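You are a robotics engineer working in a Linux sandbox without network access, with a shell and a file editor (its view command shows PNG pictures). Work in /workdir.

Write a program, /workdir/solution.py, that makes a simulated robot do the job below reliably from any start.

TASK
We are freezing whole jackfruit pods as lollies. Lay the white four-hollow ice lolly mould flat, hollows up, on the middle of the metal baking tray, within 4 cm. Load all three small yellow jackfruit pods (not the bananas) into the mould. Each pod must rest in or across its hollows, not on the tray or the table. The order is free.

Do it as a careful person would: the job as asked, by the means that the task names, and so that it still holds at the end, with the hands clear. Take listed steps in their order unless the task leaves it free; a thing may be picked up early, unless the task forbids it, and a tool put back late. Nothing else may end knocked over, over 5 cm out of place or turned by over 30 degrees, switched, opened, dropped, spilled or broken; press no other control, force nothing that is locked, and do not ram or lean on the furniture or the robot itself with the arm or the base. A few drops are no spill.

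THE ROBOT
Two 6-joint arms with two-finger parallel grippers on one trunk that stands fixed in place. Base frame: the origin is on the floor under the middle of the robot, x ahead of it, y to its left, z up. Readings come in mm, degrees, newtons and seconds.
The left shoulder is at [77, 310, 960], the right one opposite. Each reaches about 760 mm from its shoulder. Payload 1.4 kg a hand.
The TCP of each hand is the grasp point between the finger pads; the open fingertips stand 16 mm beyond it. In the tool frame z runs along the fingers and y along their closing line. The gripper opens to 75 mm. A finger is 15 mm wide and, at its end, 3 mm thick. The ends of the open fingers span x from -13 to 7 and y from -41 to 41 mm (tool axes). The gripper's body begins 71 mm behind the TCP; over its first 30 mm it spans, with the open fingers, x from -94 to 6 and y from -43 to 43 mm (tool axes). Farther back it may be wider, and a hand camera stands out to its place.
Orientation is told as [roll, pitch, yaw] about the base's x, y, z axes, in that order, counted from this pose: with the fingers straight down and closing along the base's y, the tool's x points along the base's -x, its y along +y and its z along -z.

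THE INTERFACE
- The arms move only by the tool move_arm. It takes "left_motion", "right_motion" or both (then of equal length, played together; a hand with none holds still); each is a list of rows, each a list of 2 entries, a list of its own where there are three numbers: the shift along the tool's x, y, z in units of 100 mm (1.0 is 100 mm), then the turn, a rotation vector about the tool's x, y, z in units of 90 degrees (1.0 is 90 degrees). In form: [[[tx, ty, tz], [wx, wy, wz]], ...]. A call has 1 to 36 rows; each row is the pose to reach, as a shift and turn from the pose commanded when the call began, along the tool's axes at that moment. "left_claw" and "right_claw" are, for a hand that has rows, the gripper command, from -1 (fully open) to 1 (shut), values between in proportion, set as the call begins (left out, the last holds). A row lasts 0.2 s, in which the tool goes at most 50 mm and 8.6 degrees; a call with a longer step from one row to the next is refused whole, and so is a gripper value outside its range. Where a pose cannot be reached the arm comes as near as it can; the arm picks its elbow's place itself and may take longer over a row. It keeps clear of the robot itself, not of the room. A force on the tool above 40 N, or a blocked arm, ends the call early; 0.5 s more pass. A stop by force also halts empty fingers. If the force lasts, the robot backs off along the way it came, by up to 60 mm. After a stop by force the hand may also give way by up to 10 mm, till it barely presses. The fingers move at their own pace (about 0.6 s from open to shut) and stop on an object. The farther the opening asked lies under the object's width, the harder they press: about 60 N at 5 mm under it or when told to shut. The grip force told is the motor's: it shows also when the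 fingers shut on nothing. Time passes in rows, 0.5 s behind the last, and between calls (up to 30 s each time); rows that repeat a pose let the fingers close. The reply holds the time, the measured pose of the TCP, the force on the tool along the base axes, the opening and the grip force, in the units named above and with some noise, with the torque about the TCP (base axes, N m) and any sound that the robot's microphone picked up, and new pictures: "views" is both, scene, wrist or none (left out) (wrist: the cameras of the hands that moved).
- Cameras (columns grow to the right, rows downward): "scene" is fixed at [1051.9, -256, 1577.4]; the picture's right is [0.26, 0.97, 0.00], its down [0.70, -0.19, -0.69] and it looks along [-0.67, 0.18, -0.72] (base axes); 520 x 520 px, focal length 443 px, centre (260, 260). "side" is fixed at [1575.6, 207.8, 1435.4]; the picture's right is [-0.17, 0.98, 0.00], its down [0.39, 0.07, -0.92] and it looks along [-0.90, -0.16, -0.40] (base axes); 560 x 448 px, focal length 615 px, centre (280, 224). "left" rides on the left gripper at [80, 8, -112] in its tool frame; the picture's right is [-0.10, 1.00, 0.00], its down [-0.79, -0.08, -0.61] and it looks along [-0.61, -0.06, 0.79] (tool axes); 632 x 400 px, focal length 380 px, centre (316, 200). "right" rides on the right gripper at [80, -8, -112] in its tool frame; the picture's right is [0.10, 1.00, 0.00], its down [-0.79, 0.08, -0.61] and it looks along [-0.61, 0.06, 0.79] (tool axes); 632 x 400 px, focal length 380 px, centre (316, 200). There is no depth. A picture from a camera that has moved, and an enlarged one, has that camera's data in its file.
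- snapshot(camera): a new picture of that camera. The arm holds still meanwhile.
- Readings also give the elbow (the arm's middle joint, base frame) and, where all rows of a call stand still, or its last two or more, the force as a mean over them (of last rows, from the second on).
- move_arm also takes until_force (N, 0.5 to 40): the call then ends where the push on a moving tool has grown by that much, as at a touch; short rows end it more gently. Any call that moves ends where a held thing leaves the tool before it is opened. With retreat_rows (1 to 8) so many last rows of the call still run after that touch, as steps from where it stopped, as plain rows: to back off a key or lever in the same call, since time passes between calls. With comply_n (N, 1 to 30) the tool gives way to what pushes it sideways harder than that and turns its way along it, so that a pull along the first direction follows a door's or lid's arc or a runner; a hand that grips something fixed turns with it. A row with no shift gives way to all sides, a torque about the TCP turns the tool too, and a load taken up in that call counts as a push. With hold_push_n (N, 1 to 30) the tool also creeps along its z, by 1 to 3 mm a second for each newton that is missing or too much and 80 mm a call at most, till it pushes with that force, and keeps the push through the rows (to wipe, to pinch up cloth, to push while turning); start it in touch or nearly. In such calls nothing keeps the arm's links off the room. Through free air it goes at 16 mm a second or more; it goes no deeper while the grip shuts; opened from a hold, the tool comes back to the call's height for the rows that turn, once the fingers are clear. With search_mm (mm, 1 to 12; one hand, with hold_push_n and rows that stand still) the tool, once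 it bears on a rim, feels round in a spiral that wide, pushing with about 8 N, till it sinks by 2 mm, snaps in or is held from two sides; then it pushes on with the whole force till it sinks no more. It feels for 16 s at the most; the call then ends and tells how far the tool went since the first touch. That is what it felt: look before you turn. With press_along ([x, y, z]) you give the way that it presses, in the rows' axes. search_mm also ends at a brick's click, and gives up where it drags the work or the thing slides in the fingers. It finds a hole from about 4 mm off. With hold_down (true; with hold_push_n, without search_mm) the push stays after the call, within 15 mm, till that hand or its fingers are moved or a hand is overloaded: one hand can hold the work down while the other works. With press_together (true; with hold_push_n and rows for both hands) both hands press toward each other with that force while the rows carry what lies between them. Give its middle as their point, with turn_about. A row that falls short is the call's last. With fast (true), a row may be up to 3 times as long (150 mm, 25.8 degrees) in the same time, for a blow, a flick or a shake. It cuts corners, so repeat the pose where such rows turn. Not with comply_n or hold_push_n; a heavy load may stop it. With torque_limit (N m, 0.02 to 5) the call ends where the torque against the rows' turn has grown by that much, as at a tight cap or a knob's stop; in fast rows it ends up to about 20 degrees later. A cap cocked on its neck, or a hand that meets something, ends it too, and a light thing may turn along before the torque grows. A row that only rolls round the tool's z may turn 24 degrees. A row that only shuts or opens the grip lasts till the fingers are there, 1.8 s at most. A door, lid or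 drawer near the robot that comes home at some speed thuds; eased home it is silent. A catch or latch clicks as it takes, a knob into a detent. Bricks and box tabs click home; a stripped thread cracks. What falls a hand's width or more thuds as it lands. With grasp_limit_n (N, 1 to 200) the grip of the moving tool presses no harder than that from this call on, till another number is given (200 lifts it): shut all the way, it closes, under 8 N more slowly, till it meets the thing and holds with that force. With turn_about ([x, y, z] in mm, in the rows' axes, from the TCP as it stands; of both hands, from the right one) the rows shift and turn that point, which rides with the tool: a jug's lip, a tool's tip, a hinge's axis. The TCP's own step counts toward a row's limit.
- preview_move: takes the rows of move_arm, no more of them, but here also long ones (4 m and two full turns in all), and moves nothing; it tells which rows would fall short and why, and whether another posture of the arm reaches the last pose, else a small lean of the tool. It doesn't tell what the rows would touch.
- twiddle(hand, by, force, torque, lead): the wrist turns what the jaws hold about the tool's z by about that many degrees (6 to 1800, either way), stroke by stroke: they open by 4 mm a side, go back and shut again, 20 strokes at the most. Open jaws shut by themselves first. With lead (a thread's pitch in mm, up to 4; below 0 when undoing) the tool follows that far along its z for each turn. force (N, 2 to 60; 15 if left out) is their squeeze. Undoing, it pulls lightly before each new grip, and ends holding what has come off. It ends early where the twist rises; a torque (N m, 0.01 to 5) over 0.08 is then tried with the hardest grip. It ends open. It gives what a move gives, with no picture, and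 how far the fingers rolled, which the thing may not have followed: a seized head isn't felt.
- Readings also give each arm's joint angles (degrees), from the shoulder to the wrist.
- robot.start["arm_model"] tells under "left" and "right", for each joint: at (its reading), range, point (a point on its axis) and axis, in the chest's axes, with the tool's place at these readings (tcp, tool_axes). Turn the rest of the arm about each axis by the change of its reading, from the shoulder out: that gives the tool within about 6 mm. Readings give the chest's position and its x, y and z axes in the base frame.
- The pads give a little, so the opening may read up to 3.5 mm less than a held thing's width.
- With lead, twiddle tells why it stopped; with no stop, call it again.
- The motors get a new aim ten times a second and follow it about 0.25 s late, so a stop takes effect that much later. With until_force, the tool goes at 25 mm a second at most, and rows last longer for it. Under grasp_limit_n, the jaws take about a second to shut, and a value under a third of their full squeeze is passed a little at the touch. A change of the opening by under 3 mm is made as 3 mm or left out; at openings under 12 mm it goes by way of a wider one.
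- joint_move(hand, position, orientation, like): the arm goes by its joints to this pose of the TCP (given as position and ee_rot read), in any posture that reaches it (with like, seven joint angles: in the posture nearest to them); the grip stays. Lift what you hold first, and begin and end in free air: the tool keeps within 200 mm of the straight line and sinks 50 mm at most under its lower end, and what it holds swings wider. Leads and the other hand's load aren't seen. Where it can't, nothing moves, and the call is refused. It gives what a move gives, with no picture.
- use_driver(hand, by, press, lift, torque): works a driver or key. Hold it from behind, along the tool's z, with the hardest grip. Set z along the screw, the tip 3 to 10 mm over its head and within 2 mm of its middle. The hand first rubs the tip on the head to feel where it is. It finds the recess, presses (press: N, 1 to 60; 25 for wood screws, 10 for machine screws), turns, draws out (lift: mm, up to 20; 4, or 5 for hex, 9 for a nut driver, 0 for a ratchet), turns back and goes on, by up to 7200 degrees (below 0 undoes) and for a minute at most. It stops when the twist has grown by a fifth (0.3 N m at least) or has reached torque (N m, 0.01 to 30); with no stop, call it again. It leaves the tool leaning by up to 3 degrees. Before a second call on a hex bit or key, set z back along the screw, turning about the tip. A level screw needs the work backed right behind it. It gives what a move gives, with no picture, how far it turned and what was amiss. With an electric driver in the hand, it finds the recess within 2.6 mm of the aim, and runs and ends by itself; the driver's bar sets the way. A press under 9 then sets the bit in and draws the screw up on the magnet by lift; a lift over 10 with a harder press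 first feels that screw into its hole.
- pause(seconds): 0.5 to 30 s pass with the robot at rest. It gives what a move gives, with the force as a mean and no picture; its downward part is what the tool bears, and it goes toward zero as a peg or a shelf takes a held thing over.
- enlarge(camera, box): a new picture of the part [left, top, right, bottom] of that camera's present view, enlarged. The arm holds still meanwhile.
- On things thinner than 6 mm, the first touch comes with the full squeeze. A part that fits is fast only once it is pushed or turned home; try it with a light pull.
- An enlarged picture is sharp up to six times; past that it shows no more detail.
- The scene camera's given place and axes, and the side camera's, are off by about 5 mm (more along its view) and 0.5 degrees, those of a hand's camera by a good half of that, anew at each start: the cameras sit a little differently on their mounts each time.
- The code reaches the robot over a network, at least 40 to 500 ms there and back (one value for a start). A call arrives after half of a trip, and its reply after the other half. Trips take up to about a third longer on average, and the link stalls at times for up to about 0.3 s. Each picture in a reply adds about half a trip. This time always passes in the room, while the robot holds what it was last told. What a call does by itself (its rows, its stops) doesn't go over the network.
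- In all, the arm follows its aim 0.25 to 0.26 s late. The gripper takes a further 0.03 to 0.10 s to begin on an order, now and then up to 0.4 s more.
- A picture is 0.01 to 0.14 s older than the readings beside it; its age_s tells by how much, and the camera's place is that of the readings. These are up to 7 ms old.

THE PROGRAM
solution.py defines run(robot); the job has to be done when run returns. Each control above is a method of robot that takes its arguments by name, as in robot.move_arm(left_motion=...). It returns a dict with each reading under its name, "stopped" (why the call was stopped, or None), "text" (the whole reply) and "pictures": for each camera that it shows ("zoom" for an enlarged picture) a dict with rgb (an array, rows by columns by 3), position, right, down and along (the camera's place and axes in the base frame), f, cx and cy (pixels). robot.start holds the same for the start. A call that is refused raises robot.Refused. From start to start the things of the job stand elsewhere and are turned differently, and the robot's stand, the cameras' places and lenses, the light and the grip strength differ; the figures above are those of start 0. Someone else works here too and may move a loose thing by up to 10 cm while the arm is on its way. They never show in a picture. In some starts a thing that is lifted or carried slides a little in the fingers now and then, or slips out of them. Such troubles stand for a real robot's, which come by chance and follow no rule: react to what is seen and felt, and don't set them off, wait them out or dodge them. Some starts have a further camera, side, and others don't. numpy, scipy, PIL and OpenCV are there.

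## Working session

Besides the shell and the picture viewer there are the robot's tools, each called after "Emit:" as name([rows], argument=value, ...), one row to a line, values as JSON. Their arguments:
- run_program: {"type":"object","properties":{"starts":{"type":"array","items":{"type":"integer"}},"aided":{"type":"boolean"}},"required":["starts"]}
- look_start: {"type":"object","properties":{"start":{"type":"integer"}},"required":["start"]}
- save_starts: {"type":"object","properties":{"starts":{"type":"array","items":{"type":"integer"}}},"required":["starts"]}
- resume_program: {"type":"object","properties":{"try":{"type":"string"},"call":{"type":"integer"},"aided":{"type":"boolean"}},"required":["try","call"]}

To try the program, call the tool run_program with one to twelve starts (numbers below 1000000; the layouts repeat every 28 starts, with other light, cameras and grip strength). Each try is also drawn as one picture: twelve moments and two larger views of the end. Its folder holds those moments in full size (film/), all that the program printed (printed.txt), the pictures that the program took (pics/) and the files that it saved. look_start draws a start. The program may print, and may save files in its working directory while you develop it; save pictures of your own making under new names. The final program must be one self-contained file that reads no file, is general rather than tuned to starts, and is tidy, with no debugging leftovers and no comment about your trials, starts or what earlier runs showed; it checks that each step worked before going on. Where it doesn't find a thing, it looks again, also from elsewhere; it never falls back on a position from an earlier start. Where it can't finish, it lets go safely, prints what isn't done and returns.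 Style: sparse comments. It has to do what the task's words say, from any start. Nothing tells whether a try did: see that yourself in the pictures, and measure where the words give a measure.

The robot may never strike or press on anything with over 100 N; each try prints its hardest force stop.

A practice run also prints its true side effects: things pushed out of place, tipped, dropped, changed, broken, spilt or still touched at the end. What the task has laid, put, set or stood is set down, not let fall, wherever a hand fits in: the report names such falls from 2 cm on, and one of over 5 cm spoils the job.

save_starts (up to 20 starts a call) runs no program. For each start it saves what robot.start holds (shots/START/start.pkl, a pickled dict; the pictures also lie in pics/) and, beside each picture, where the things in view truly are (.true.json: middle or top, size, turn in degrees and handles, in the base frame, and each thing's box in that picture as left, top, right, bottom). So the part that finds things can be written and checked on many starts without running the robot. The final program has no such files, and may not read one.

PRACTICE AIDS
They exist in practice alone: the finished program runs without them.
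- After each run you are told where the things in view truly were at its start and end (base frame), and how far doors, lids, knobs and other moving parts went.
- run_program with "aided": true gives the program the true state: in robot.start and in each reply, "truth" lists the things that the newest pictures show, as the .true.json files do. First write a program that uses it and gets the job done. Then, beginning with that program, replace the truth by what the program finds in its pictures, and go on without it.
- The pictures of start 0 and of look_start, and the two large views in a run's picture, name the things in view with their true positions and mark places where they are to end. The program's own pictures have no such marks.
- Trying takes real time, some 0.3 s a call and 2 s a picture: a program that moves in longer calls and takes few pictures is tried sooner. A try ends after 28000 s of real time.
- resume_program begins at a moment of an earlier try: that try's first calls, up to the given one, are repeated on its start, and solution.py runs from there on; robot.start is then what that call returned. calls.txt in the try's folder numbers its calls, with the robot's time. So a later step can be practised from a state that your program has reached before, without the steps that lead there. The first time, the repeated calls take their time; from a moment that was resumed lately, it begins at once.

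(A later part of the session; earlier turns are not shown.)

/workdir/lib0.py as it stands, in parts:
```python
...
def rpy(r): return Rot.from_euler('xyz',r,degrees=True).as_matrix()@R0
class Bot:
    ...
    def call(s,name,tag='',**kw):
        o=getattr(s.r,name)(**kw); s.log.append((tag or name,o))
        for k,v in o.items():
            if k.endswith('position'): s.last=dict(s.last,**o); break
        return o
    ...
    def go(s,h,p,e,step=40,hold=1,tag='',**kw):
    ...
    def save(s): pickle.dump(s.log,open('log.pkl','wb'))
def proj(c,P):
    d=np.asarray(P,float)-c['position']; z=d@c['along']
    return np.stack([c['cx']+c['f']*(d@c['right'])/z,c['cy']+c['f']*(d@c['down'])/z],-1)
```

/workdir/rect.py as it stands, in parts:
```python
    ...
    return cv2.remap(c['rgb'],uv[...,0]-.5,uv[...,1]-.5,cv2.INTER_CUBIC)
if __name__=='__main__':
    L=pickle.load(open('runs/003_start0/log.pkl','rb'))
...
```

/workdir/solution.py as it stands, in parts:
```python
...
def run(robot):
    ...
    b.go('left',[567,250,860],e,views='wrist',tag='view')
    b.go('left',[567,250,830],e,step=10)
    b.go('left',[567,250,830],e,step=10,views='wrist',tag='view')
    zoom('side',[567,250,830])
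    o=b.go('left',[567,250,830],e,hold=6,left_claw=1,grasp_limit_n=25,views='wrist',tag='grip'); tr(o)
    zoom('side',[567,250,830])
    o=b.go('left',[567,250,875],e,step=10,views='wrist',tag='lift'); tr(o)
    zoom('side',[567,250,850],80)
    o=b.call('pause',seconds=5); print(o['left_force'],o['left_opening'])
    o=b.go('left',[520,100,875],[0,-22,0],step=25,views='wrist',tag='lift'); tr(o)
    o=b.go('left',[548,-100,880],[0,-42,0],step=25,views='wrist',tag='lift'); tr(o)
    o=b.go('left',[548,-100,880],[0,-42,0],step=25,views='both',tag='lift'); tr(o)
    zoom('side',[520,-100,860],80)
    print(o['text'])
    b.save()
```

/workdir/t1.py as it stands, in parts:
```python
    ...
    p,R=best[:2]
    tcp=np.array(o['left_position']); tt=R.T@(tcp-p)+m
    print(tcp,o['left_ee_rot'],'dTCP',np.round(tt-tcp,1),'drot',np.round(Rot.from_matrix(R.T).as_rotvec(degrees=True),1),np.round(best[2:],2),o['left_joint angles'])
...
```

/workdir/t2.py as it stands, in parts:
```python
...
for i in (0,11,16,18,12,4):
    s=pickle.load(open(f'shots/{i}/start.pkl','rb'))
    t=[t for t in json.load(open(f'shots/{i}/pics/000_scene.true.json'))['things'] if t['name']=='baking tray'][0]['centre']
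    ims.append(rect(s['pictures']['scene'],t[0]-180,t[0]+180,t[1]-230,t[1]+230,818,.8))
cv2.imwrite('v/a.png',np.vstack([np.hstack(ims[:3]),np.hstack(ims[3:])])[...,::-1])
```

View /workdir/v/a.png

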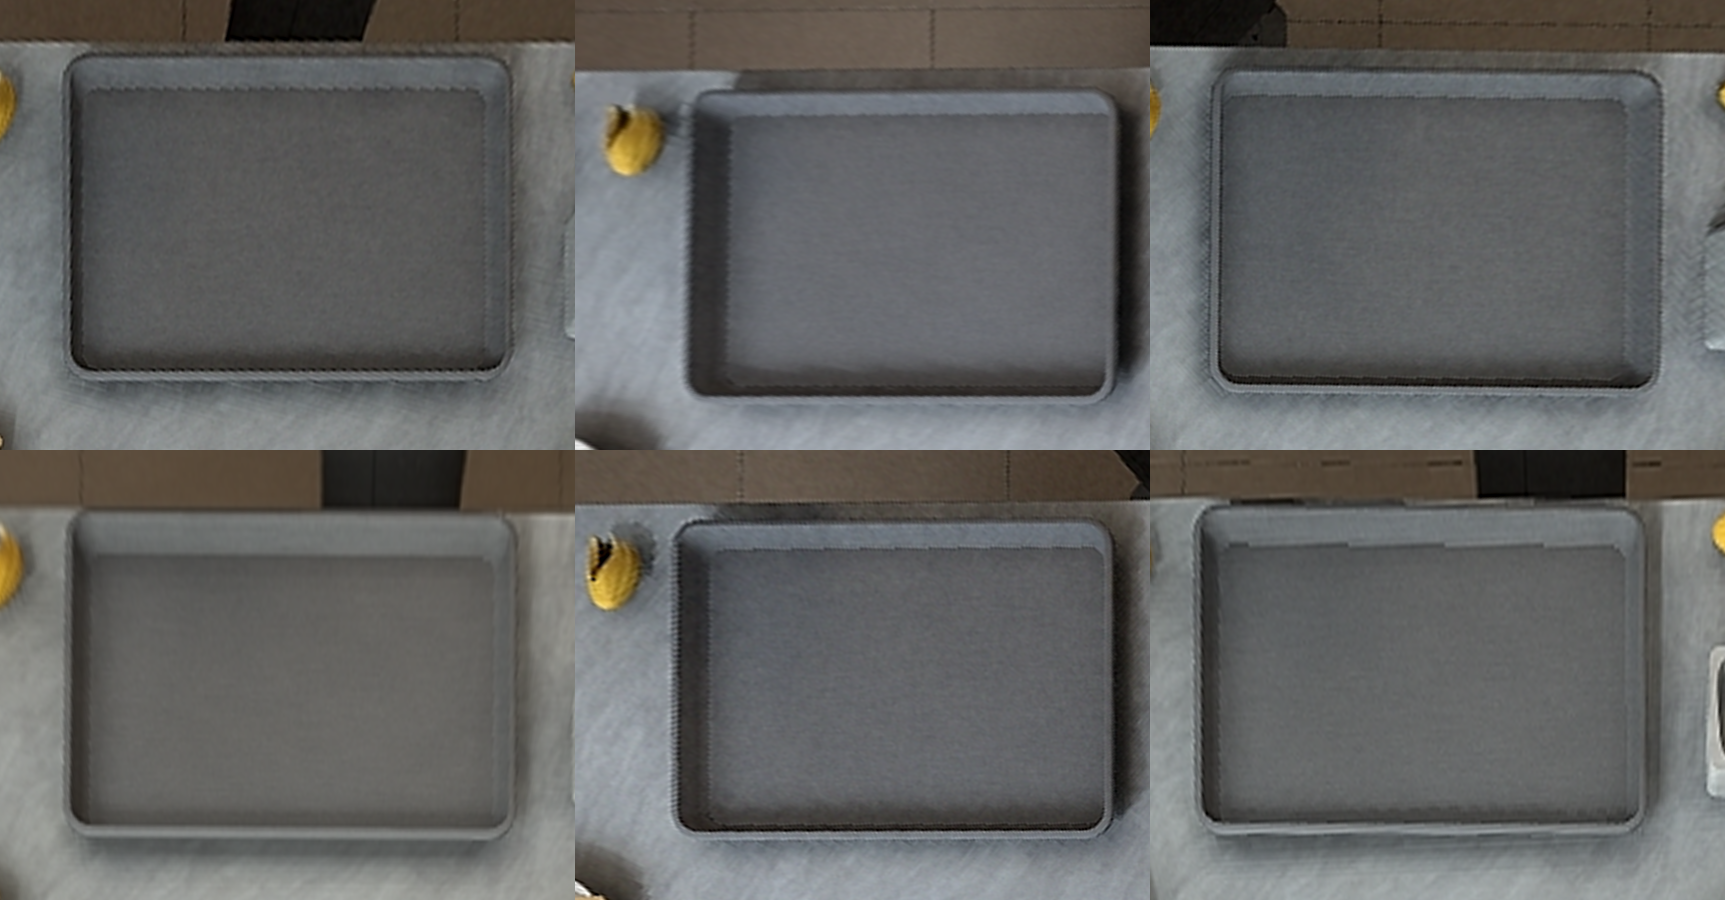

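View /workdir/v/b.png

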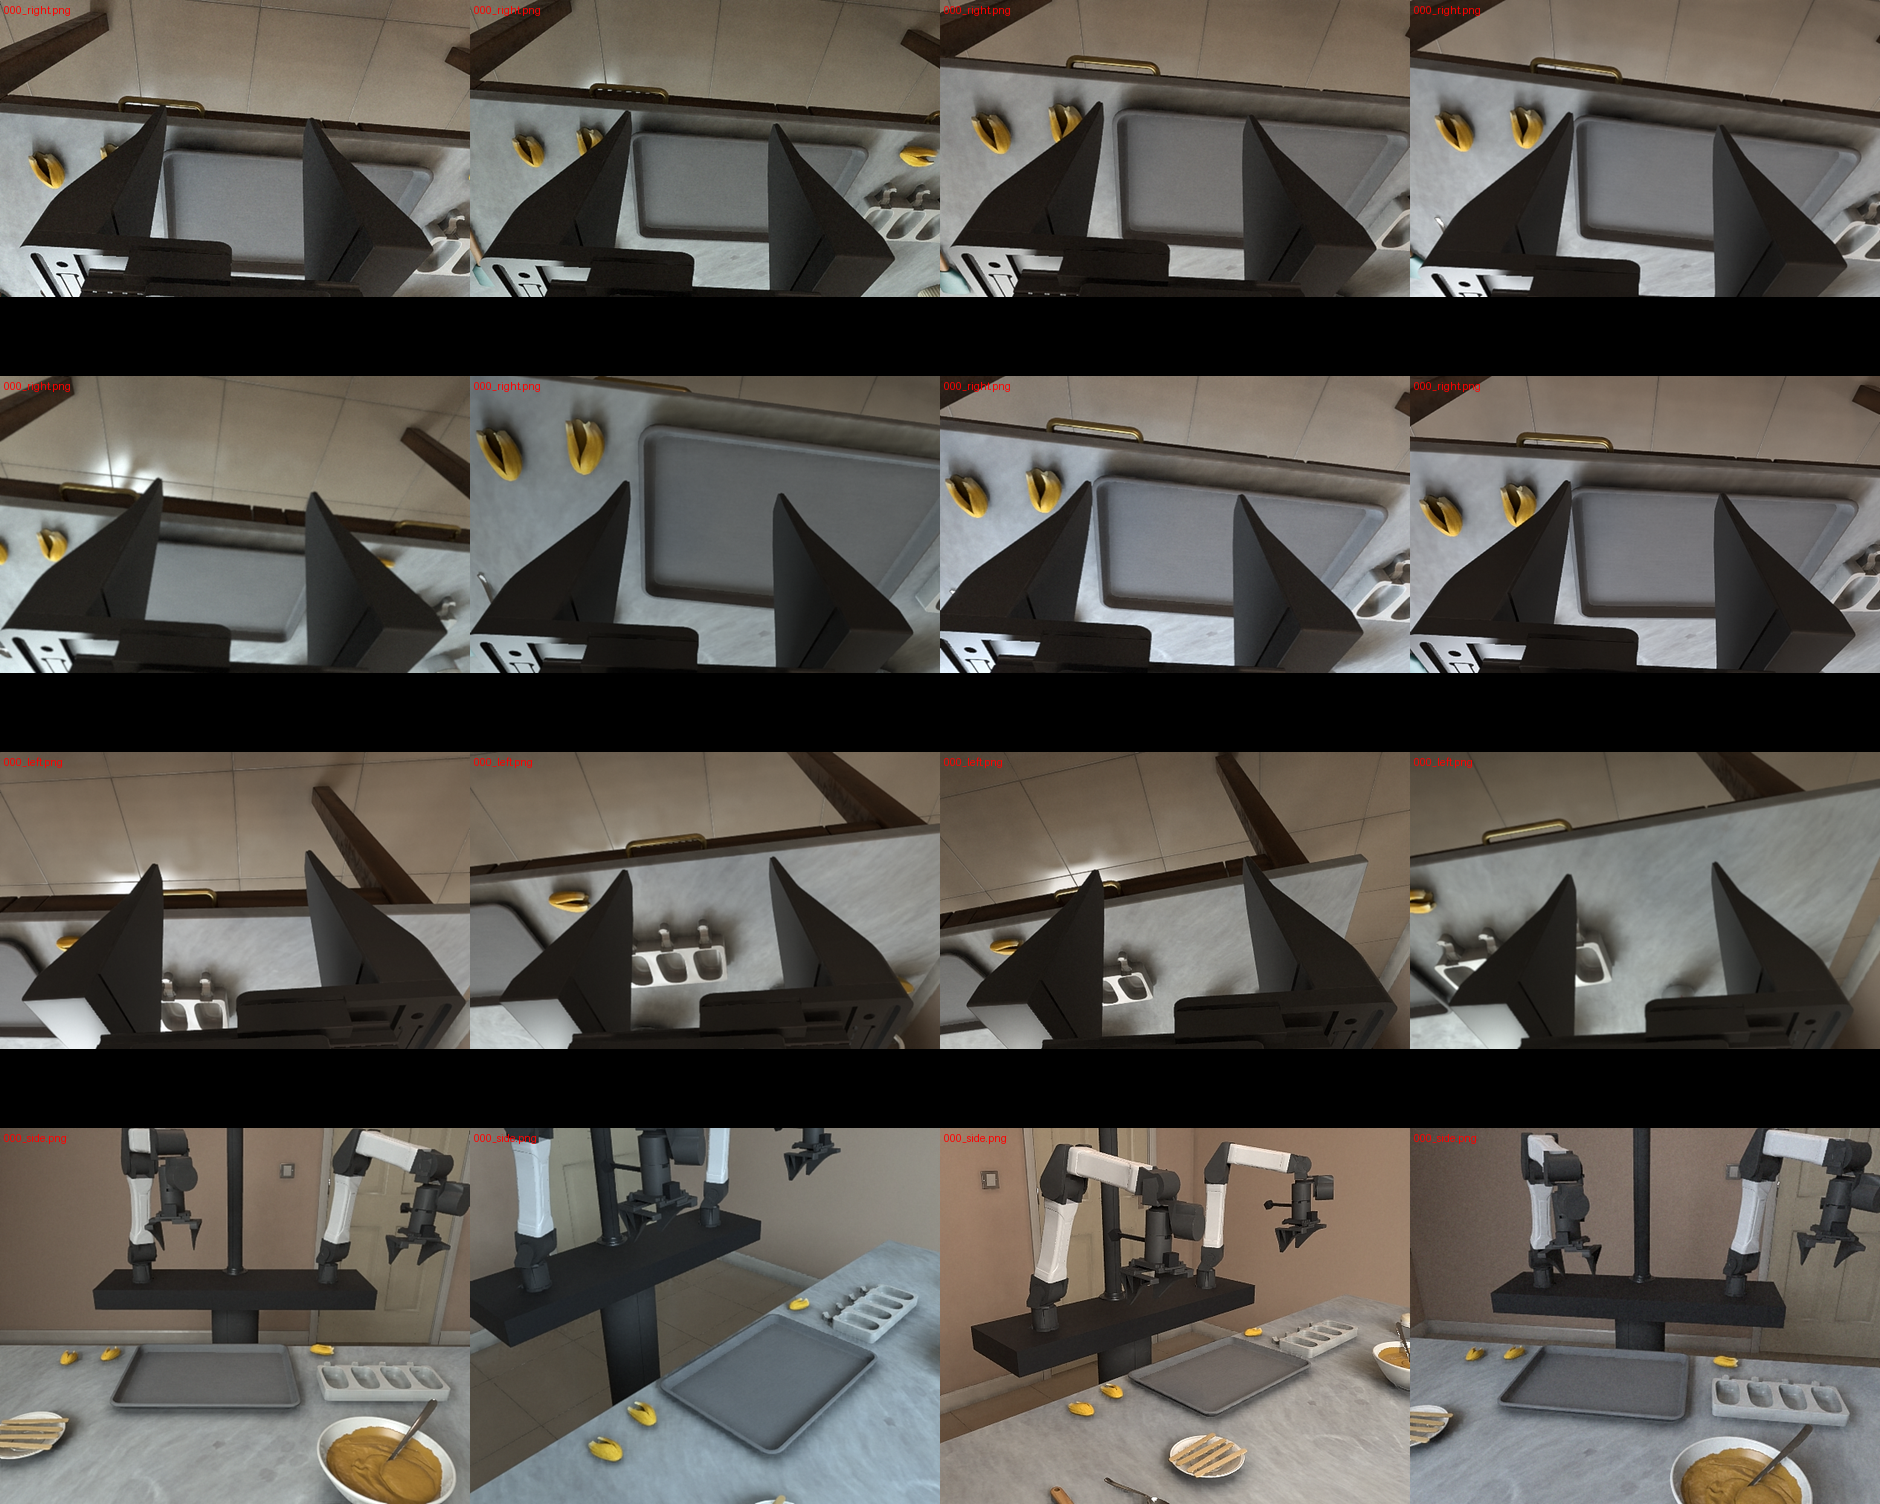

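```bash
cd /workdir; cat > t3.py <<'E'
from vis0 import *; from lib0 import *
from PIL import Image
L=pickle.load(open('runs/004_start0/log.pkl','rb'))
obs=[o for t,o in L if t=='claw']
def tool_cam(o,h):
    c=o['pictures'][h]; p=np.array(o[h+'_position']); R=rpy(o[h+'_ee_rot'])
    return dict(c,position=R.T@(c['position']-p),right=R.T@c['right'],down=R.T@c['down'],along=R.T@c['along'])
if __name__=='__main__':
    for h in('left','right'):
        A=[tool_cam(pickle.load(open(f'shots/{i}/start.pkl','rb')),h) for i in range(40)]
        for k in('position','right','down','along'): print(h,k,np.round(np.mean([a[k] for a in A],0),4),np.round(np.std([a[k] for a in A],0),4))
    ims=[]
    for o in obs[0],obs[2]:
        c=tool_cam(o,'left'); im=c['rgb'][130:290,150:500]
        im=(255*(im/255.)**.5).astype(np.uint8)
        im=cv2.resize(im,None,fx=5,fy=5,interpolation=cv2.INTER_CUBIC)
        for u in range(150,500,10): cv2.putText(im,str(u),((u-150)*5,12),0,.35,(255,0,0)); cv2.line(im,((u-150)*5,0),((u-150)*5,20),(255,0,0))
        for v in range(130,290,10): cv2.putText(im,str(v),(0,(v-130)*5),0,.35,(255,0,0)); cv2.line(im,(0,(v-130)*5),(30,(v-130)*5),(255,0,0))
        ims.append(im)
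    Image.fromarray(ims[0]).save('v/a.png')
    # outlines row by row
    for o in obs[:4]:
        g=o['pictures']['left']['rgb'].astype(float).mean(2); print(o['left_opening'])
        for v in(152,156,162,170,175,180,190,200,215,230,245):
            r=g[v]-95; k=[i for i in range(110,600) if r[i]*r[i+1]<0]
            print('  ',v,[round(i+.5+r[i]/(r[i]-r[i+1]),1) for i in k])
E
python3 t3.py | sed 's/np.float64//g; s/[()]//g' | head -46
```

```text
left position [  80.1791    7.6994 -111.3438] [0.6649 0.6647 0.2266]
left right [-0.0974  0.9952  0.    ] [0.001  0.0001 0.001 ]
left down [-0.7869 -0.077  -0.6122] [0.0006 0.001  0.0008]
left along [-0.6093 -0.0596  0.7907] [0.0008 0.001  0.0006]
right position [  79.9822   -7.8153 -111.0992] [0.2169 0.2196 0.182 ]
right right [ 9.780e-02  9.952e-01 -1.000e-04] [0.0011 0.0001 0.0009]
right down [-0.787   0.0772 -0.6121] [0.0006 0.0011 0.0008]
right along [-0.6091  0.0599  0.7908] [0.0008 0.0009 0.0006]
75.0
   152 [417.3, 427.9]
   156 [417.1, 431.2]
   162 [416.6, 436.3]
   170 [211.7, 221.7, 416.1, 443.0]
   175 [208.3, 223.2, 416.4, 447.4]
   180 [205.0, 224.8, 416.9, 451.5]
   190 [198.1, 227.2, 418.1, 460.6]
   200 [191.2, 227.5, 419.3, 473.5]
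   215 [178.8, 228.3, 261.3, 272.1, 421.2, 493.2]
   230 [163.3, 229.2, 247.2, 277.8, 423.5, 513.0]
   245 [147.8, 240.3, 240.8, 242.6, 255.6, 323.2, 426.0, 532.5]
56.0
   152 [392.2, 400.2]
   156 [392.2, 403.1]
   162 [392.0, 407.4]
   170 [235.0, 246.1, 391.9, 413.3]
   175 [232.0, 247.3, 392.1, 416.9]
   180 [229.0, 248.7, 392.5]
   190 [223.0, 250.4, 427.8]
   200 [217.0, 251.0, 394.7, 438.9]
   215 [205.8, 251.9, 396.2, 456.7]
   230 [191.4, 272.3, 398.2, 474.2]
   245 [153.7, 320.6, 400.5, 492.2]
38.0
   152 [372.0, 373.8]
   156 [368.1, 377.3]
   162 [262.3, 264.6, 368.5, 381.1]
   170 [257.3, 269.6, 368.8, 386.0]
   175 [254.7, 270.6, 368.8, 389.0]
   180 [252.0, 271.5, 369.1, 392.1]
   190 [246.9, 272.7, 370.2, 398.3]
   200 [241.5, 273.6, 371.1, 407.2]
   215 [230.9, 274.9, 372.5, 423.1]
   230 [168.0, 172.1, 174.8, 175.9, 217.8, 275.8, 374.2, 439.1]
   245 [153.7, 188.2, 204.1, 376.4, 455.0]
19.0
   152 []
```

View /workdir/v/a.png

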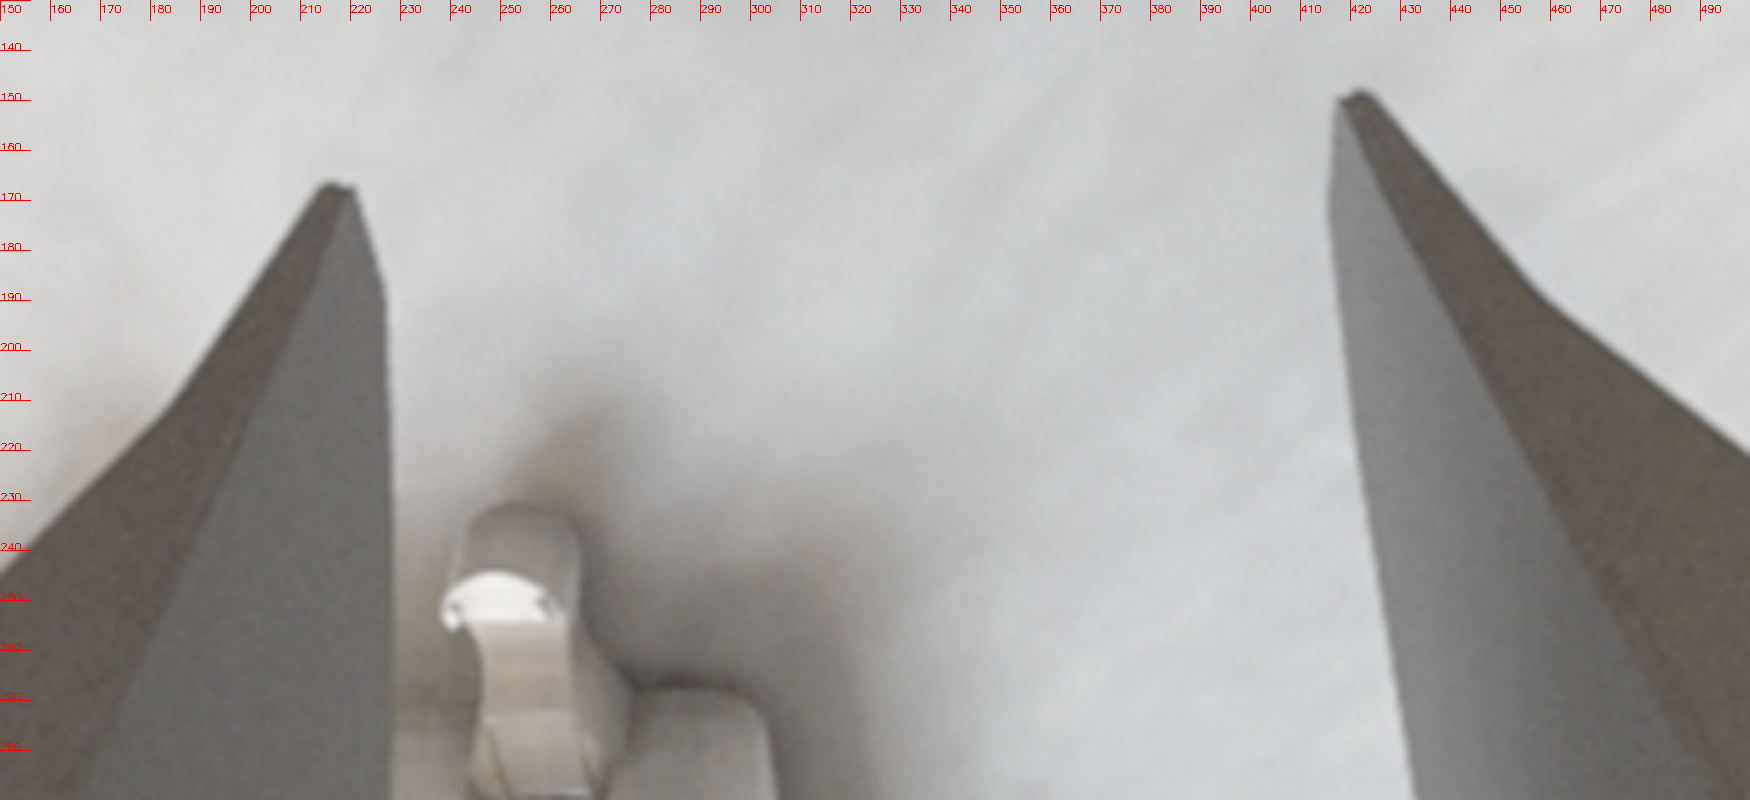

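```bash
cd /workdir; mkdir -p src; cat > src/a_head.py <<'E'
"""Lay the lolly mould on the middle of the baking tray and load three jackfruit pods into it.

Lengths are in mm, angles in degrees. The fixed cameras find things roughly; every grasp and
every release is aimed with the camera of the hand that makes it.
"""
from dataclasses import dataclass, field, replace
from itertools import product

import cv2
import numpy as np
from scipy.interpolate import splev, splprep
from scipy.ndimage import gaussian_filter1d, map_coordinates
from scipy.optimize import least_squares
from scipy.spatial.transform import Rotation

HANDS = ("left", "right")
TABLE_Z = 800.0
UP = np.array([0.0, 0.0, 1.0])
FINGERS_DOWN = np.diag([-1.0, 1.0, -1.0])

TRAY_HALF = np.array([130.0, 180.0])
TRAY_FLOOR_HALF = np.array([112.0, 162.0])
TRAY_RIM, TRAY_FLOOR = 18.0, 4.0

# Mould frame: origin in the middle of the top face, x along the hollows, away from the stick tabs.
MOULD_HALF = np.array([49.0, 120.3])
MOULD_HEIGHT, MOULD_TABS, HOLLOW_PITCH, HOLLOW_DEPTH = 26.0, 36.0, 60.8, 22.0
MOULD_MIDDLE = np.array([-MOULD_TABS / 2, 0.0, 0.0])
HOLLOW_Y = (np.arange(4) - 1.5) * HOLLOW_PITCH
HOLLOW_SIDE = [(45.0, 0), (44.6, 3.9), (43.8, 7.9), (42.1, 12.1), (38.5, 16), (32.4, 19.1), (24.5, 20.7),
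               (16.4, 21.5), (8.8, 22), (1.3, 22.4), (-6.5, 22.8), (-15, 23), (-24.4, 22.9), (-32.9, 21),
               (-38.5, 17.2), (-41.2, 12.6), (-41.8, 8), (-42, 3.9), (-42, 0)]

POD_HALF = np.array([28.5, 19.0, 10.5])

# A finger's outline as its camera sees it: tool x, distance out from the pad, tool z.
FINGER = np.array([(-50, 0, -26), (-5, 0, 14), (6, 0, 16), (6, 2.7, 16), (6, 7, -16), (6, 22, -52)], float)
TIP = np.array([2.0, 0.0, 16.0])
FULL_OPENING = 75.0


# ---------------------------------------------------------------- geometry

def turn(axis, degrees):
    return Rotation.from_euler(axis, degrees, degrees=True).as_matrix()


def rotvec(R):
    return Rotation.from_matrix(R).as_rotvec(degrees=True)


def from_rotvec(w):
    return Rotation.from_rotvec(w, degrees=True).as_matrix()


def wrap(angle, period=360.0):
    return (angle + period / 2) % period - period / 2


def tool_axes(yaw, lean):
    """Fingers down, turned by yaw, their tips leaning forward; the closing line stays level."""
    return turn("z", yaw) @ turn("y", -lean) @ FINGERS_DOWN


@dataclass
class Pose:
    p: np.ndarray
    R: np.ndarray = field(default_factory=lambda: np.eye(3))

    @staticmethod
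    def flat(x, y, z, yaw):
        return Pose(np.array([x, y, z], float), turn("z", yaw))

    def __call__(self, points):
        return np.asarray(points, float) @ self.R.T + self.p

    def __matmul__(self, other):
        return Pose(self(other.p), self.R @ other.R)

    def inverse(self):
        return Pose(-self.R.T @ self.p, self.R.T)

    def shifted(self, by):
        return Pose(self.p + by, self.R)

    @property
    def yaw(self):
        return float(np.degrees(np.arctan2(-self.R[0, 1], self.R[1, 1])))

    @property
    def tilt(self):
        return float(np.degrees(np.arccos(min(1.0, abs(self.R[2, 2])))))


E
cat > src/b_view.py <<'E'
# ---------------------------------------------------------------- pictures

@dataclass
class View:
    """A picture with its camera (x right, y down, z along) and the pixels that show the room."""
    rgb: np.ndarray
    camera: Pose
    f: float
    centre: np.ndarray
    clear: np.ndarray

    @staticmethod
    def of(picture):
        axes = np.array([picture[k] for k in ("right", "down", "along")], float).T
        camera = Pose(np.array(picture["position"], float), Rotation.from_matrix(axes).as_matrix())
        rgb = np.ascontiguousarray(picture["rgb"], np.uint8)
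        return View(rgb, camera, float(picture["f"]), np.array([picture["cx"], picture["cy"]], float),
                    np.ones(rgb.shape[:2], np.uint8))

    def project(self, points):
        q = (np.asarray(points, float) - self.camera.p) @ self.camera.R
        return self.centre + self.f * q[..., :2] / np.maximum(q[..., 2:], 1e-3)

    def on_plane(self, pixels, z):
        q = (np.asarray(pixels, float) - self.centre) / self.f
        ray = np.concatenate([q, np.ones_like(q[..., :1])], -1) @ self.camera.R.T
        return self.camera.p + ray * (z - self.camera.p[2]) / np.minimum(ray[..., 2:], -1e-3)

    def shows(self, pixels):
        return map_coordinates(self.clear, [pixels[..., 1] - 0.5, pixels[..., 0] - 0.5], order=0) > 0

    def grey(self):
        return self.rgb.astype(np.float32).mean(2)


@dataclass
class Edges:
    """Points on a thing's edges with tangents; the brighter side lies to the tangent's right."""
    points: np.ndarray
    tangents: np.ndarray

    @staticmethod
    def along(lines, step):
        points, tangents = [], []
        for line in lines:
            line = np.asarray(line, float)
            line = np.pad(line, ((0, 0), (0, 3 - line.shape[1])))
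            run = np.r_[0, np.cumsum(np.linalg.norm(np.diff(line, axis=0), axis=1))]
            n = max(1, round(run[-1] / step))
            at = (np.arange(n) + 0.5) * run[-1] / n
            k = np.searchsorted(run, at) - 1
            tangent = (line[k + 1] - line[k]) / (run[k + 1] - run[k])[:, None]
            points.append(line[k] + tangent * (at - run[k])[:, None])
            tangents.append(tangent)
        return Edges(np.vstack(points), np.vstack(tangents))


def mould_edges():
    side = np.array(HOLLOW_SIDE, float)
    spline, _ = splprep(np.r_[side, side[-2::-1] * [1, -1]].T, s=0, per=True)
    hollow = np.array(splev(np.linspace(0, 1, 200), spline)).T
    a, b = MOULD_HALF
    lines = [hollow + [0, y] for y in HOLLOW_Y]
    lines += [[(a, b - 9), (a, 9 - b)], [(a - 9, -b), (9 - a, -b)], [(9 - a, b), (a - 9, b)]]
    lines += [[(-a, y + 12), (-a, y + HOLLOW_PITCH - 12)] for y in HOLLOW_Y[:3]]
    return Edges.along(lines, 3.0)


def tray_edges(radius=18.0):
    outline = []
    for k, signs in enumerate([(1, 1), (-1, 1), (-1, -1), (1, -1)]):
        t = np.radians(90 * k + np.linspace(0, 90, 10))
        outline += list((TRAY_HALF - radius) * signs + radius * np.c_[np.cos(t), np.sin(t)])
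    return Edges.along([outline + outline[:1]], 4.0)


def finger_edges(opening):
    one = FINGER + [0, opening / 2, 0]
    return Edges.along([one[::-1], one * [1, -1, 1]], 0.8)


MOULD_EDGES, TRAY_EDGES = mould_edges(), tray_edges()


@dataclass
class Fit:
    pose: Pose
    agree: float  # share of the visible edge points that lie on an edge of the picture
    seen: float  # share of the edge points that are visible

    @property
    def score(self):
        return self.agree * np.sqrt(self.seen)


def fit_edges(view, edges, pose, spread, pivot=None, reach=8.0):
    """Move pose till the edges lie on the picture's; spread is its doubt in x, y, z and turns about pivot."""
    grey = cv2.GaussianBlur(view.grey(), (0, 0), 0.6)
    prior = np.diag(np.asarray(spread, float) ** -2.0)
    pivot = pose.p if pivot is None else pivot
    moved = np.zeros(6)
    for span in np.maximum(reach * np.array([1, 0.7, 0.5, 0.3, 0.2, 0.1]), 2.5):
        X = pose(edges.points)
        uv = view.project(X)
        t = view.project(X + 0.1 * edges.tangents @ pose.R.T) - uv
        normal = np.c_[-t[:, 1], t[:, 0]] / (np.linalg.norm(t, axis=1, keepdims=True) + 1e-9)
        s = 0.5 * np.arange(-int(2 * span) - 4, int(2 * span) + 5)
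        probes = uv[:, None] + s[:, None] * normal[:, None]
        profile = map_coordinates(grey, [probes[..., 1] - 0.5, probes[..., 0] - 0.5], order=1, mode="nearest")
        shown = view.shows(probes)
        rise = 2 * gaussian_filter1d(profile, 1.2, order=1) / (profile.mean(1, keepdims=True) + 20) * shown
        k = np.argmax((rise * np.exp(-0.5 * (s / span) ** 2))[:, 2:-2], 1) + 2
        before, peak, after = (rise[np.arange(len(k)), k + d] for d in (-1, 0, 1))
        offset = s[k] + 0.5 * np.clip(0.5 * (before - after) / np.minimum(before - 2 * peak + after, -1e-6), -1, 1)
        visible = shown[:, len(s) // 2]
        found = visible & (peak > 0.012) & (peak >= before) & (peak >= after)
        motions = list(np.eye(3)) + [np.cross(np.radians(axis), X - pivot - moved[:3]) for axis in np.eye(3)]
        J = np.stack([((view.project(X + 0.01 * m) - uv) * normal).sum(1) * 100 for m in motions], 1)
        step = np.zeros(6)
        for scale in np.maximum(span * np.array([1, 0.6, 0.4, 0.3]), 0.8):
            weight = 0.1 * found * np.minimum(peak / 0.04, 1) / (1 + ((offset - J @ step) / scale) ** 2) ** 2
            step = np.linalg.solve(J.T @ (weight[:, None] * J) + prior, J.T @ (weight * offset) - prior @ moved)
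        R, about = from_rotvec(step[3:]), pivot + moved[:3]
        pose = Pose(R @ (pose.p - about) + about + step[:3], R @ pose.R)
        moved += step
    agree = (found * np.exp(-0.5 * (offset - J @ step) ** 2)).sum() / max(visible.sum(), 1)
    return Fit(pose, float(agree), float(visible.mean()))


def search_edges(view, edges, z, centre, half, yaws, cell=3.0, keep=5):
    """Likeliest flat poses of a thing whose edges lie at height z, within half (x, y) of centre."""
    r = int(np.linalg.norm(edges.points, axis=1).max() / cell) + 2
    n = (np.asarray(half) * np.ones(2) / cell).astype(int)
    x, y = (centre[i] + cell / 2 * np.arange(-2 * (n[i] + r), 2 * (n[i] + r) + 1) for i in (0, 1))
    uv = view.project(np.stack(np.broadcast_arrays(x[:, None], y, z), -1)).clip(-9, 9999).astype(np.float32)
    top = cv2.remap(view.grey(), uv[..., 0] - 0.5, uv[..., 1] - 0.5, cv2.INTER_LINEAR,
                    borderMode=cv2.BORDER_REPLICATE)
    top = cv2.GaussianBlur(np.log(top + 20), (0, 0), 2.0)[::2, ::2]
    shown = cv2.erode(view.shows(uv)[::2, ::2].astype(np.uint8), np.ones((3, 3)))
    slope = np.dstack(np.gradient(top)) * shown[..., None]
    slope = (slope / np.sqrt((slope ** 2).sum(2, keepdims=True) + 0.03 ** 2)).astype(np.float32)
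    peaks = []
    for yaw in yaws:
        R = turn("z", yaw)
        at = np.rint((edges.points @ R.T)[:, :2] / cell).astype(int) + r
        template = np.zeros((2 * r + 1, 2 * r + 1, 2), np.float32)
        np.add.at(template, tuple(at.T), np.cross(edges.tangents @ R.T, UP)[:, :2])
        match = cv2.matchTemplate(slope, template, cv2.TM_CCORR)
        tops = np.argwhere(match == cv2.dilate(match, np.ones((9, 9))))
        for i, j in tops[np.argsort(-match[tuple(tops.T)])[:3]]:
            peaks.append((match[i, j], centre[0] + cell * (i - n[0]), centre[1] + cell * (j - n[1]), yaw))
    best = []
    for _, px, py, yaw in sorted(peaks, reverse=True):
        if all(np.hypot(px - q.p[0], py - q.p[1]) > 15 or abs(wrap(yaw - q.yaw)) > 12 for q in best):
            best.append(Pose.flat(px, py, z, yaw))
            if len(best) == keep:
                break
    return best


E
cat src/a_head.py src/b_view.py > per.py
cat > t4.py <<'E'
from per import *
import pickle,json,time,glob,sys
def truth(i):
    th={}
    for f in glob.glob(f'shots/{i}/pics/*.true.json'):
        for t in json.load(open(f))['things']: th[(t['name'],tuple(t.get('centre',t.get('top'))))]=t
    return list(th.values())
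if __name__=='__main__':
  for i in range(40):
    s=pickle.load(open(f'shots/{i}/start.pkl','rb')); T={t['name']:t for t in truth(i)}
    o=f'{i:2}'
    for cam in('scene','side'):
        v=View.of(s['pictures'][cam])
        for name,E,z,yaws,off in(('ice lolly mould',MOULD_EDGES,826,range(0,360,5),18),('baking tray',TRAY_EDGES,818,range(-90,90,3),0)):
            t0=time.time()
            c=search_edges(v,E,z,(580,0),(260,620),yaws,cell=3 if off else 4)
            F=sorted([fit_edges(v,E,p,(8,8,8,.5,.5,3),reach=4) for p in c],key=lambda f:-f.score)
            f=F[0]; p=v.on_plane(v.project(f.pose.p),z)
            e=p-T[name]['centre']-[off,0,0]
            o+=f' |{e[0]:4.0f}{e[1]:4.0f} {f.pose.yaw:4.0f} {f.agree:.2f} {F[1].agree:.2f}'
    print(o,f'{time.time()-t0:.1f}')
E
python3 t4.py
```

```text
 0 |  -7  -1    0 0.80 0.70 |  19   4    0 0.66 0.50 |  10  -4   -0 0.73 0.60 |   1   5   -0 0.51 0.51 0.4
 1 |   6 -10    0 0.73 0.58 |  36  -3    0 0.56 0.43 |   3   5  180 0.64 0.63 |  45 -16   -0 0.48 0.41 0.4
 2 |   7  -7 -180 0.67 0.66 |   4  -1    0 0.82 0.65 | -12   2    0 0.75 0.62 | -16   2    0 0.64 0.55 0.5
 3 |   9  -7   -0 0.75 0.54 |  39   4   -0 0.49 0.48 |   1   4   -0 0.66 0.65 |  -3   5    0 0.68 0.67 0.4
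 4 |  -5 -13    0 0.78 0.62 |  25  -1   -0 0.51 0.50 |   5  -3  180 0.62 0.61 |  -6  -6   -1 0.60 0.57 0.5
 5 |  -9   4    0 0.73 0.62 |  24   5    0 0.62 0.47 |  -2  16 -180 0.64 0.60 |  39  10   -0 0.62 0.47 0.5
 6 |   5 -10   -0 0.77 0.66 |  29  -5   -0 0.57 0.37 |   0   5  180 0.61 0.57 |  31   4    0 0.47 0.36 0.4
 7 |  15   1   -0 0.76 0.64 |  47   8   -0 0.55 0.49 |   4 -14  180 0.69 0.64 |  -6 -14   -1 0.77 0.62 0.4
 8 | -13  -3    0 0.78 0.67 |  18   2    1 0.60 0.47 |  -1  -5    0 0.84 0.61 |  28  88   -1 0.38 0.38 0.6
 9 |   9  -0    0 0.80 0.70 |   3   5    0 0.68 0.64 |  -7   1   -0 0.68 0.57 | -11   3    1 0.66 0.53 0.5
10 |  -2 -10    1 0.77 0.65 |  29  -6    1 0.59 0.46 |  -2   7   -0 0.70 0.59 |  -9  13    1 0.55 0.46 0.5
11 |  17  16   -0 0.65 0.46 |   6  41    0 0.67 0.47 |  -8  -5    0 0.73 0.57 |  35  -3    1 0.53 0.37 0.5
12 |   1  17    0 0.81 0.54 |  -7  32    0 0.62 0.53 |  -6   3   -0 0.71 0.57 |  41   7    0 0.57 0.49 0.5
13 |  -4   1    0 0.76 0.61 |  -6   4    1 0.65 0.63 |  -8  16  180 0.71 0.70 |  28  13   -0 0.66 0.47 0.4
14 |   7   5   -0 0.71 0.51 |  -1  12   -0 0.54 0.51 |   6   6    0 0.72 0.62 |  -2  21    0 0.55 0.49 0.3
15 |   3 -14    0 0.80 0.66 |  34  -7    0 0.65 0.39 |   0 -20   -0 0.61 0.60 |  -6 -20   -1 0.64 0.60 0.4
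16 |  12  -1    1 0.69 0.68 |   0   2   -1 0.93 0.66 |  -0   6   -0 0.74 0.61 |  -6  42   -0 0.64 0.51 0.4
17 |  -7   9   -0 0.71 0.60 | -14  16    0 0.55 0.50 |  -3   1   -0 0.77 0.61 |  -7   3    0 0.74 0.55 0.4
18 |   1   4   -0 0.76 0.62 |  -8   6   -0 0.68 0.54 |  -8   6  180 0.70 0.68 |  26   7    0 0.64 0.48 0.4
19 |   5   0   -0 0.80 0.65 |  28   5   -0 0.58 0.45 |  -3  -0    0 0.78 0.59 |  -9   4    0 0.59 0.56 0.4
20 | -15   3    0 0.74 0.67 |  22   1    0 0.63 0.42 |  -7  -5   -0 0.71 0.57 | -64 303  -90 0.55 0.44 0.4
21 |  -8  -3   -0 0.71 0.60 |  18   2   -0 0.61 0.45 |   8  -4   -0 0.69 0.59 |  -3   3   -0 0.65 0.49 0.4
22 |  -5   5    0 0.76 0.66 |  22   9    0 0.61 0.52 |   2   4   -0 0.74 0.59 | -54 -42  -90 0.59 0.51 0.5
23 |   2  -2    0 0.85 0.65 |  -4  -1   -0 0.58 0.36 |   6  -9    0 0.64 0.63 |  -3 -10   -0 0.56 0.51 0.5
24 | -14   3    0 0.75 0.58 |  19   5    0 0.61 0.41 |   1   2   -0 0.68 0.63 |  -2   5   -0 0.65 0.58 0.4
25 |  -3  -3    0 0.70 0.65 |  -6  -0    0 0.91 0.66 |  10   2    0 0.67 0.54 | -28  71  -89 0.47 0.47 0.4
26 |   8   3   -0 0.82 0.66 |  38   7   -0 0.54 0.54 |   3  -5    0 0.78 0.65 |  -2  -0    0 0.52 0.50 0.4
27 |  14  -2   -1 0.75 0.60 |   3   5   -1 0.59 0.57 |  -1   2    0 0.80 0.59 |  -7   6    0 0.59 0.51 0.4
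28 |  -4  12   -0 0.77 0.67 |  -9  15   -0 0.83 0.62 |   2  -2   -0 0.66 0.57 |  -6  37   -0 0.60 0.39 0.4
29 |  -2   6   -0 0.79 0.65 |  22   7   -0 0.61 0.38 |   3   1   -0 0.78 0.59 |  -6   9   -0 0.52 0.46 0.4
30 |   6 -17    1 0.77 0.67 |  40 -14    0 0.63 0.53 |  -0   2  180 0.69 0.67 | -59  49  -90 0.51 0.43 0.4
31 |  -3   4   -1 0.79 0.75 |  19   4   -0 0.67 0.45 |  10   5   -0 0.72 0.56 |   7  17    0 0.53 0.46 0.3
32 |   9   6   -0 0.74 0.64 |  32  10   -0 0.63 0.51 |  -7  -1    0 0.69 0.62 | -14  -2    0 0.79 0.61 0.3
33 |  -0  -1    0 0.87 0.63 |  25  -1    0 0.64 0.46 |   0  -0    0 0.79 0.67 |  39   3    0 0.60 0.54 0.3
34 |  -5  -8   -0 0.82 0.69 |  18  -2   -0 0.55 0.49 |  -7  -1   -0 0.74 0.61 |  36   9   -1 0.48 0.42 0.4
35 |  11  -1   -0 0.78 0.64 |   0   5   -0 0.64 0.63 |   2   9    1 0.69 0.65 |  -6 -24    0 0.64 0.53 0.4
36 |  -1   8   -0 0.75 0.64 |  -9  17    0 0.52 0.36 |   1  -6  180 0.62 0.60 | -57  42  -90 0.42 0.41 0.4
37 |   1   1   -0 0.73 0.65 |  34   2   -0 0.66 0.42 |   1  -1    0 0.73 0.53 |  32  92   -1 0.33 0.32 0.4
38 |  -4   6    0 0.72 0.60 | -58 -40   90 0.60 0.54 |   2  -5   -0 0.70 0.55 |  -6   6    0 0.56 0.51 0.3
39 |  -2  -1    0 0.78 0.71 |  25   2    0 0.63 0.41 |  11  -3    0 0.80 0.59 |  55   3    0 0.53 0.49 0.3
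```

```bash
cd /workdir; cat > src/d_arm.py <<'E'
# ---------------------------------------------------------------- arms

class Setback(Exception):
    """A step did not work; the job is looked at afresh."""


class Reach:
    """Closed-form check of how much room an arm's joints have left at a pose."""

    def __init__(self, model, chest):
        base, shoulder, _, elbow, pitch, swing, roll = chest(model["point"])
        tool = chest @ Pose(np.array(model["tcp"], float), np.array(model["tool_axes"], float).T)
        wrist = roll + tool.R[:, 2] * ((swing - roll) @ tool.R[:, 2])
        self.base = np.r_[base[:2], shoulder[2]]
        self.wrist = tool.inverse()(wrist)
        self.links = np.linalg.norm(np.diff([self.base, shoulder, elbow, pitch, wrist], axis=0), axis=1)
        self.pitch_limit, self.roll_limit = model["range"][4][1], model["range"][6][1]
        self.pitch_zero = self.posture(tool)[1] - model["at"][4]

    def posture(self, tool):
        hip, upper, fore, neck = self.links
        w = tool(self.wrist) - self.base
        out = np.r_[w[:2], 0] / np.hypot(*w[:2])
        pointing = np.arctan2(tool.R[:, 2] @ out, tool.R[2, 2]) % (2 * np.pi)
        r, h = w @ out - hip - neck * np.sin(pointing), w[2] - neck * np.cos(pointing)
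        d = np.hypot(r, h)
        forearm = np.arctan2(r, h) + np.arccos(np.clip((d * d + fore ** 2 - upper ** 2) / (2 * d * fore), -1, 1))
        swing_axis = out * np.cos(pointing) - UP * np.sin(pointing)
        roll = np.arccos(np.clip(tool.R[:, 0] @ swing_axis, -1, 1))
        return upper + fore - d, np.degrees(pointing - forearm), np.degrees(roll)

    def slack(self, tool):
        """About how many mm are left to the nearest limit."""
        stretch, pitch, roll = self.posture(tool)
        return min(stretch, 3 * (self.pitch_limit - abs(pitch - self.pitch_zero)), 2 * (self.roll_limit - roll))


E
cat lib0.py > solution.py; cat src/a_head.py src/b_view.py src/d_arm.py | sed 1,5d >> solution.py; cat >> solution.py <<'E'
def run(robot):
    b=Bot(robot); S=robot.start
    T={t['name']:np.array(t.get('centre',[0,0,0])) for t in S['truth']}
    tr=T['baking tray']; mo=T['ice lolly mould']
    def zoom(cam,P,h):
        c=S['pictures'][cam]; uv=proj(c,np.array([P+[a*h[0],e*h[1],0] for a in(-1,1) for e in(-1,1)]))
        H,W=c['rgb'].shape[:2]
        box=np.clip(np.r_[uv.min(0),uv.max(0)],0,[W,H,W,H])
        return b.call('enlarge','zoom_'+cam,camera=cam,box=[int(x) for x in box])
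    for cam in('scene','side'):
        zoom(cam,tr,(160,210)); zoom(cam,mo,(90,140))
    RE={h:Reach(S['arm_model'][h],Pose(np.array([0,0,960.]))) for h in HANDS}
    def see(h,p,yaw,lean):
        for l in range(lean,50,3):
            if RE[h].slack(Pose(np.array(p,float),tool_axes(yaw,l)))>15: break
        else: return
        b.go(h,p,[0,-l,yaw]); b.go(h,p,[0,-l,yaw],views='wrist',tag='view_'+h)
    see('right',tr+[-130,-237,70],0,0)
    see('right',tr+[-100,-237,50],0,25)
    see('right',tr+[-120,-60,100],0,0)
    see('right',tr+[0,-60,70],0,25)
    for k in range(3): print(b.call('pause',seconds=.5)['right_position'])
    see('right',tr+[-90,-230,80],70,10)
    b.go('right',[270,-450,980],[0,0,0])
    see('left',mo+[-90,0,90],0,0)
    see('left',mo+[0,0,55],0,25)
    for k in range(3): print(b.call('pause',seconds=.5)['left_position'])
    see('left',tr+[-112,290,70],-90,0)
    see('left',tr+[-112,280,60],-90,25)
    see('left',tr+[-20,120,70],0,25)
    b.save()
E
```

```text
(no output)
```

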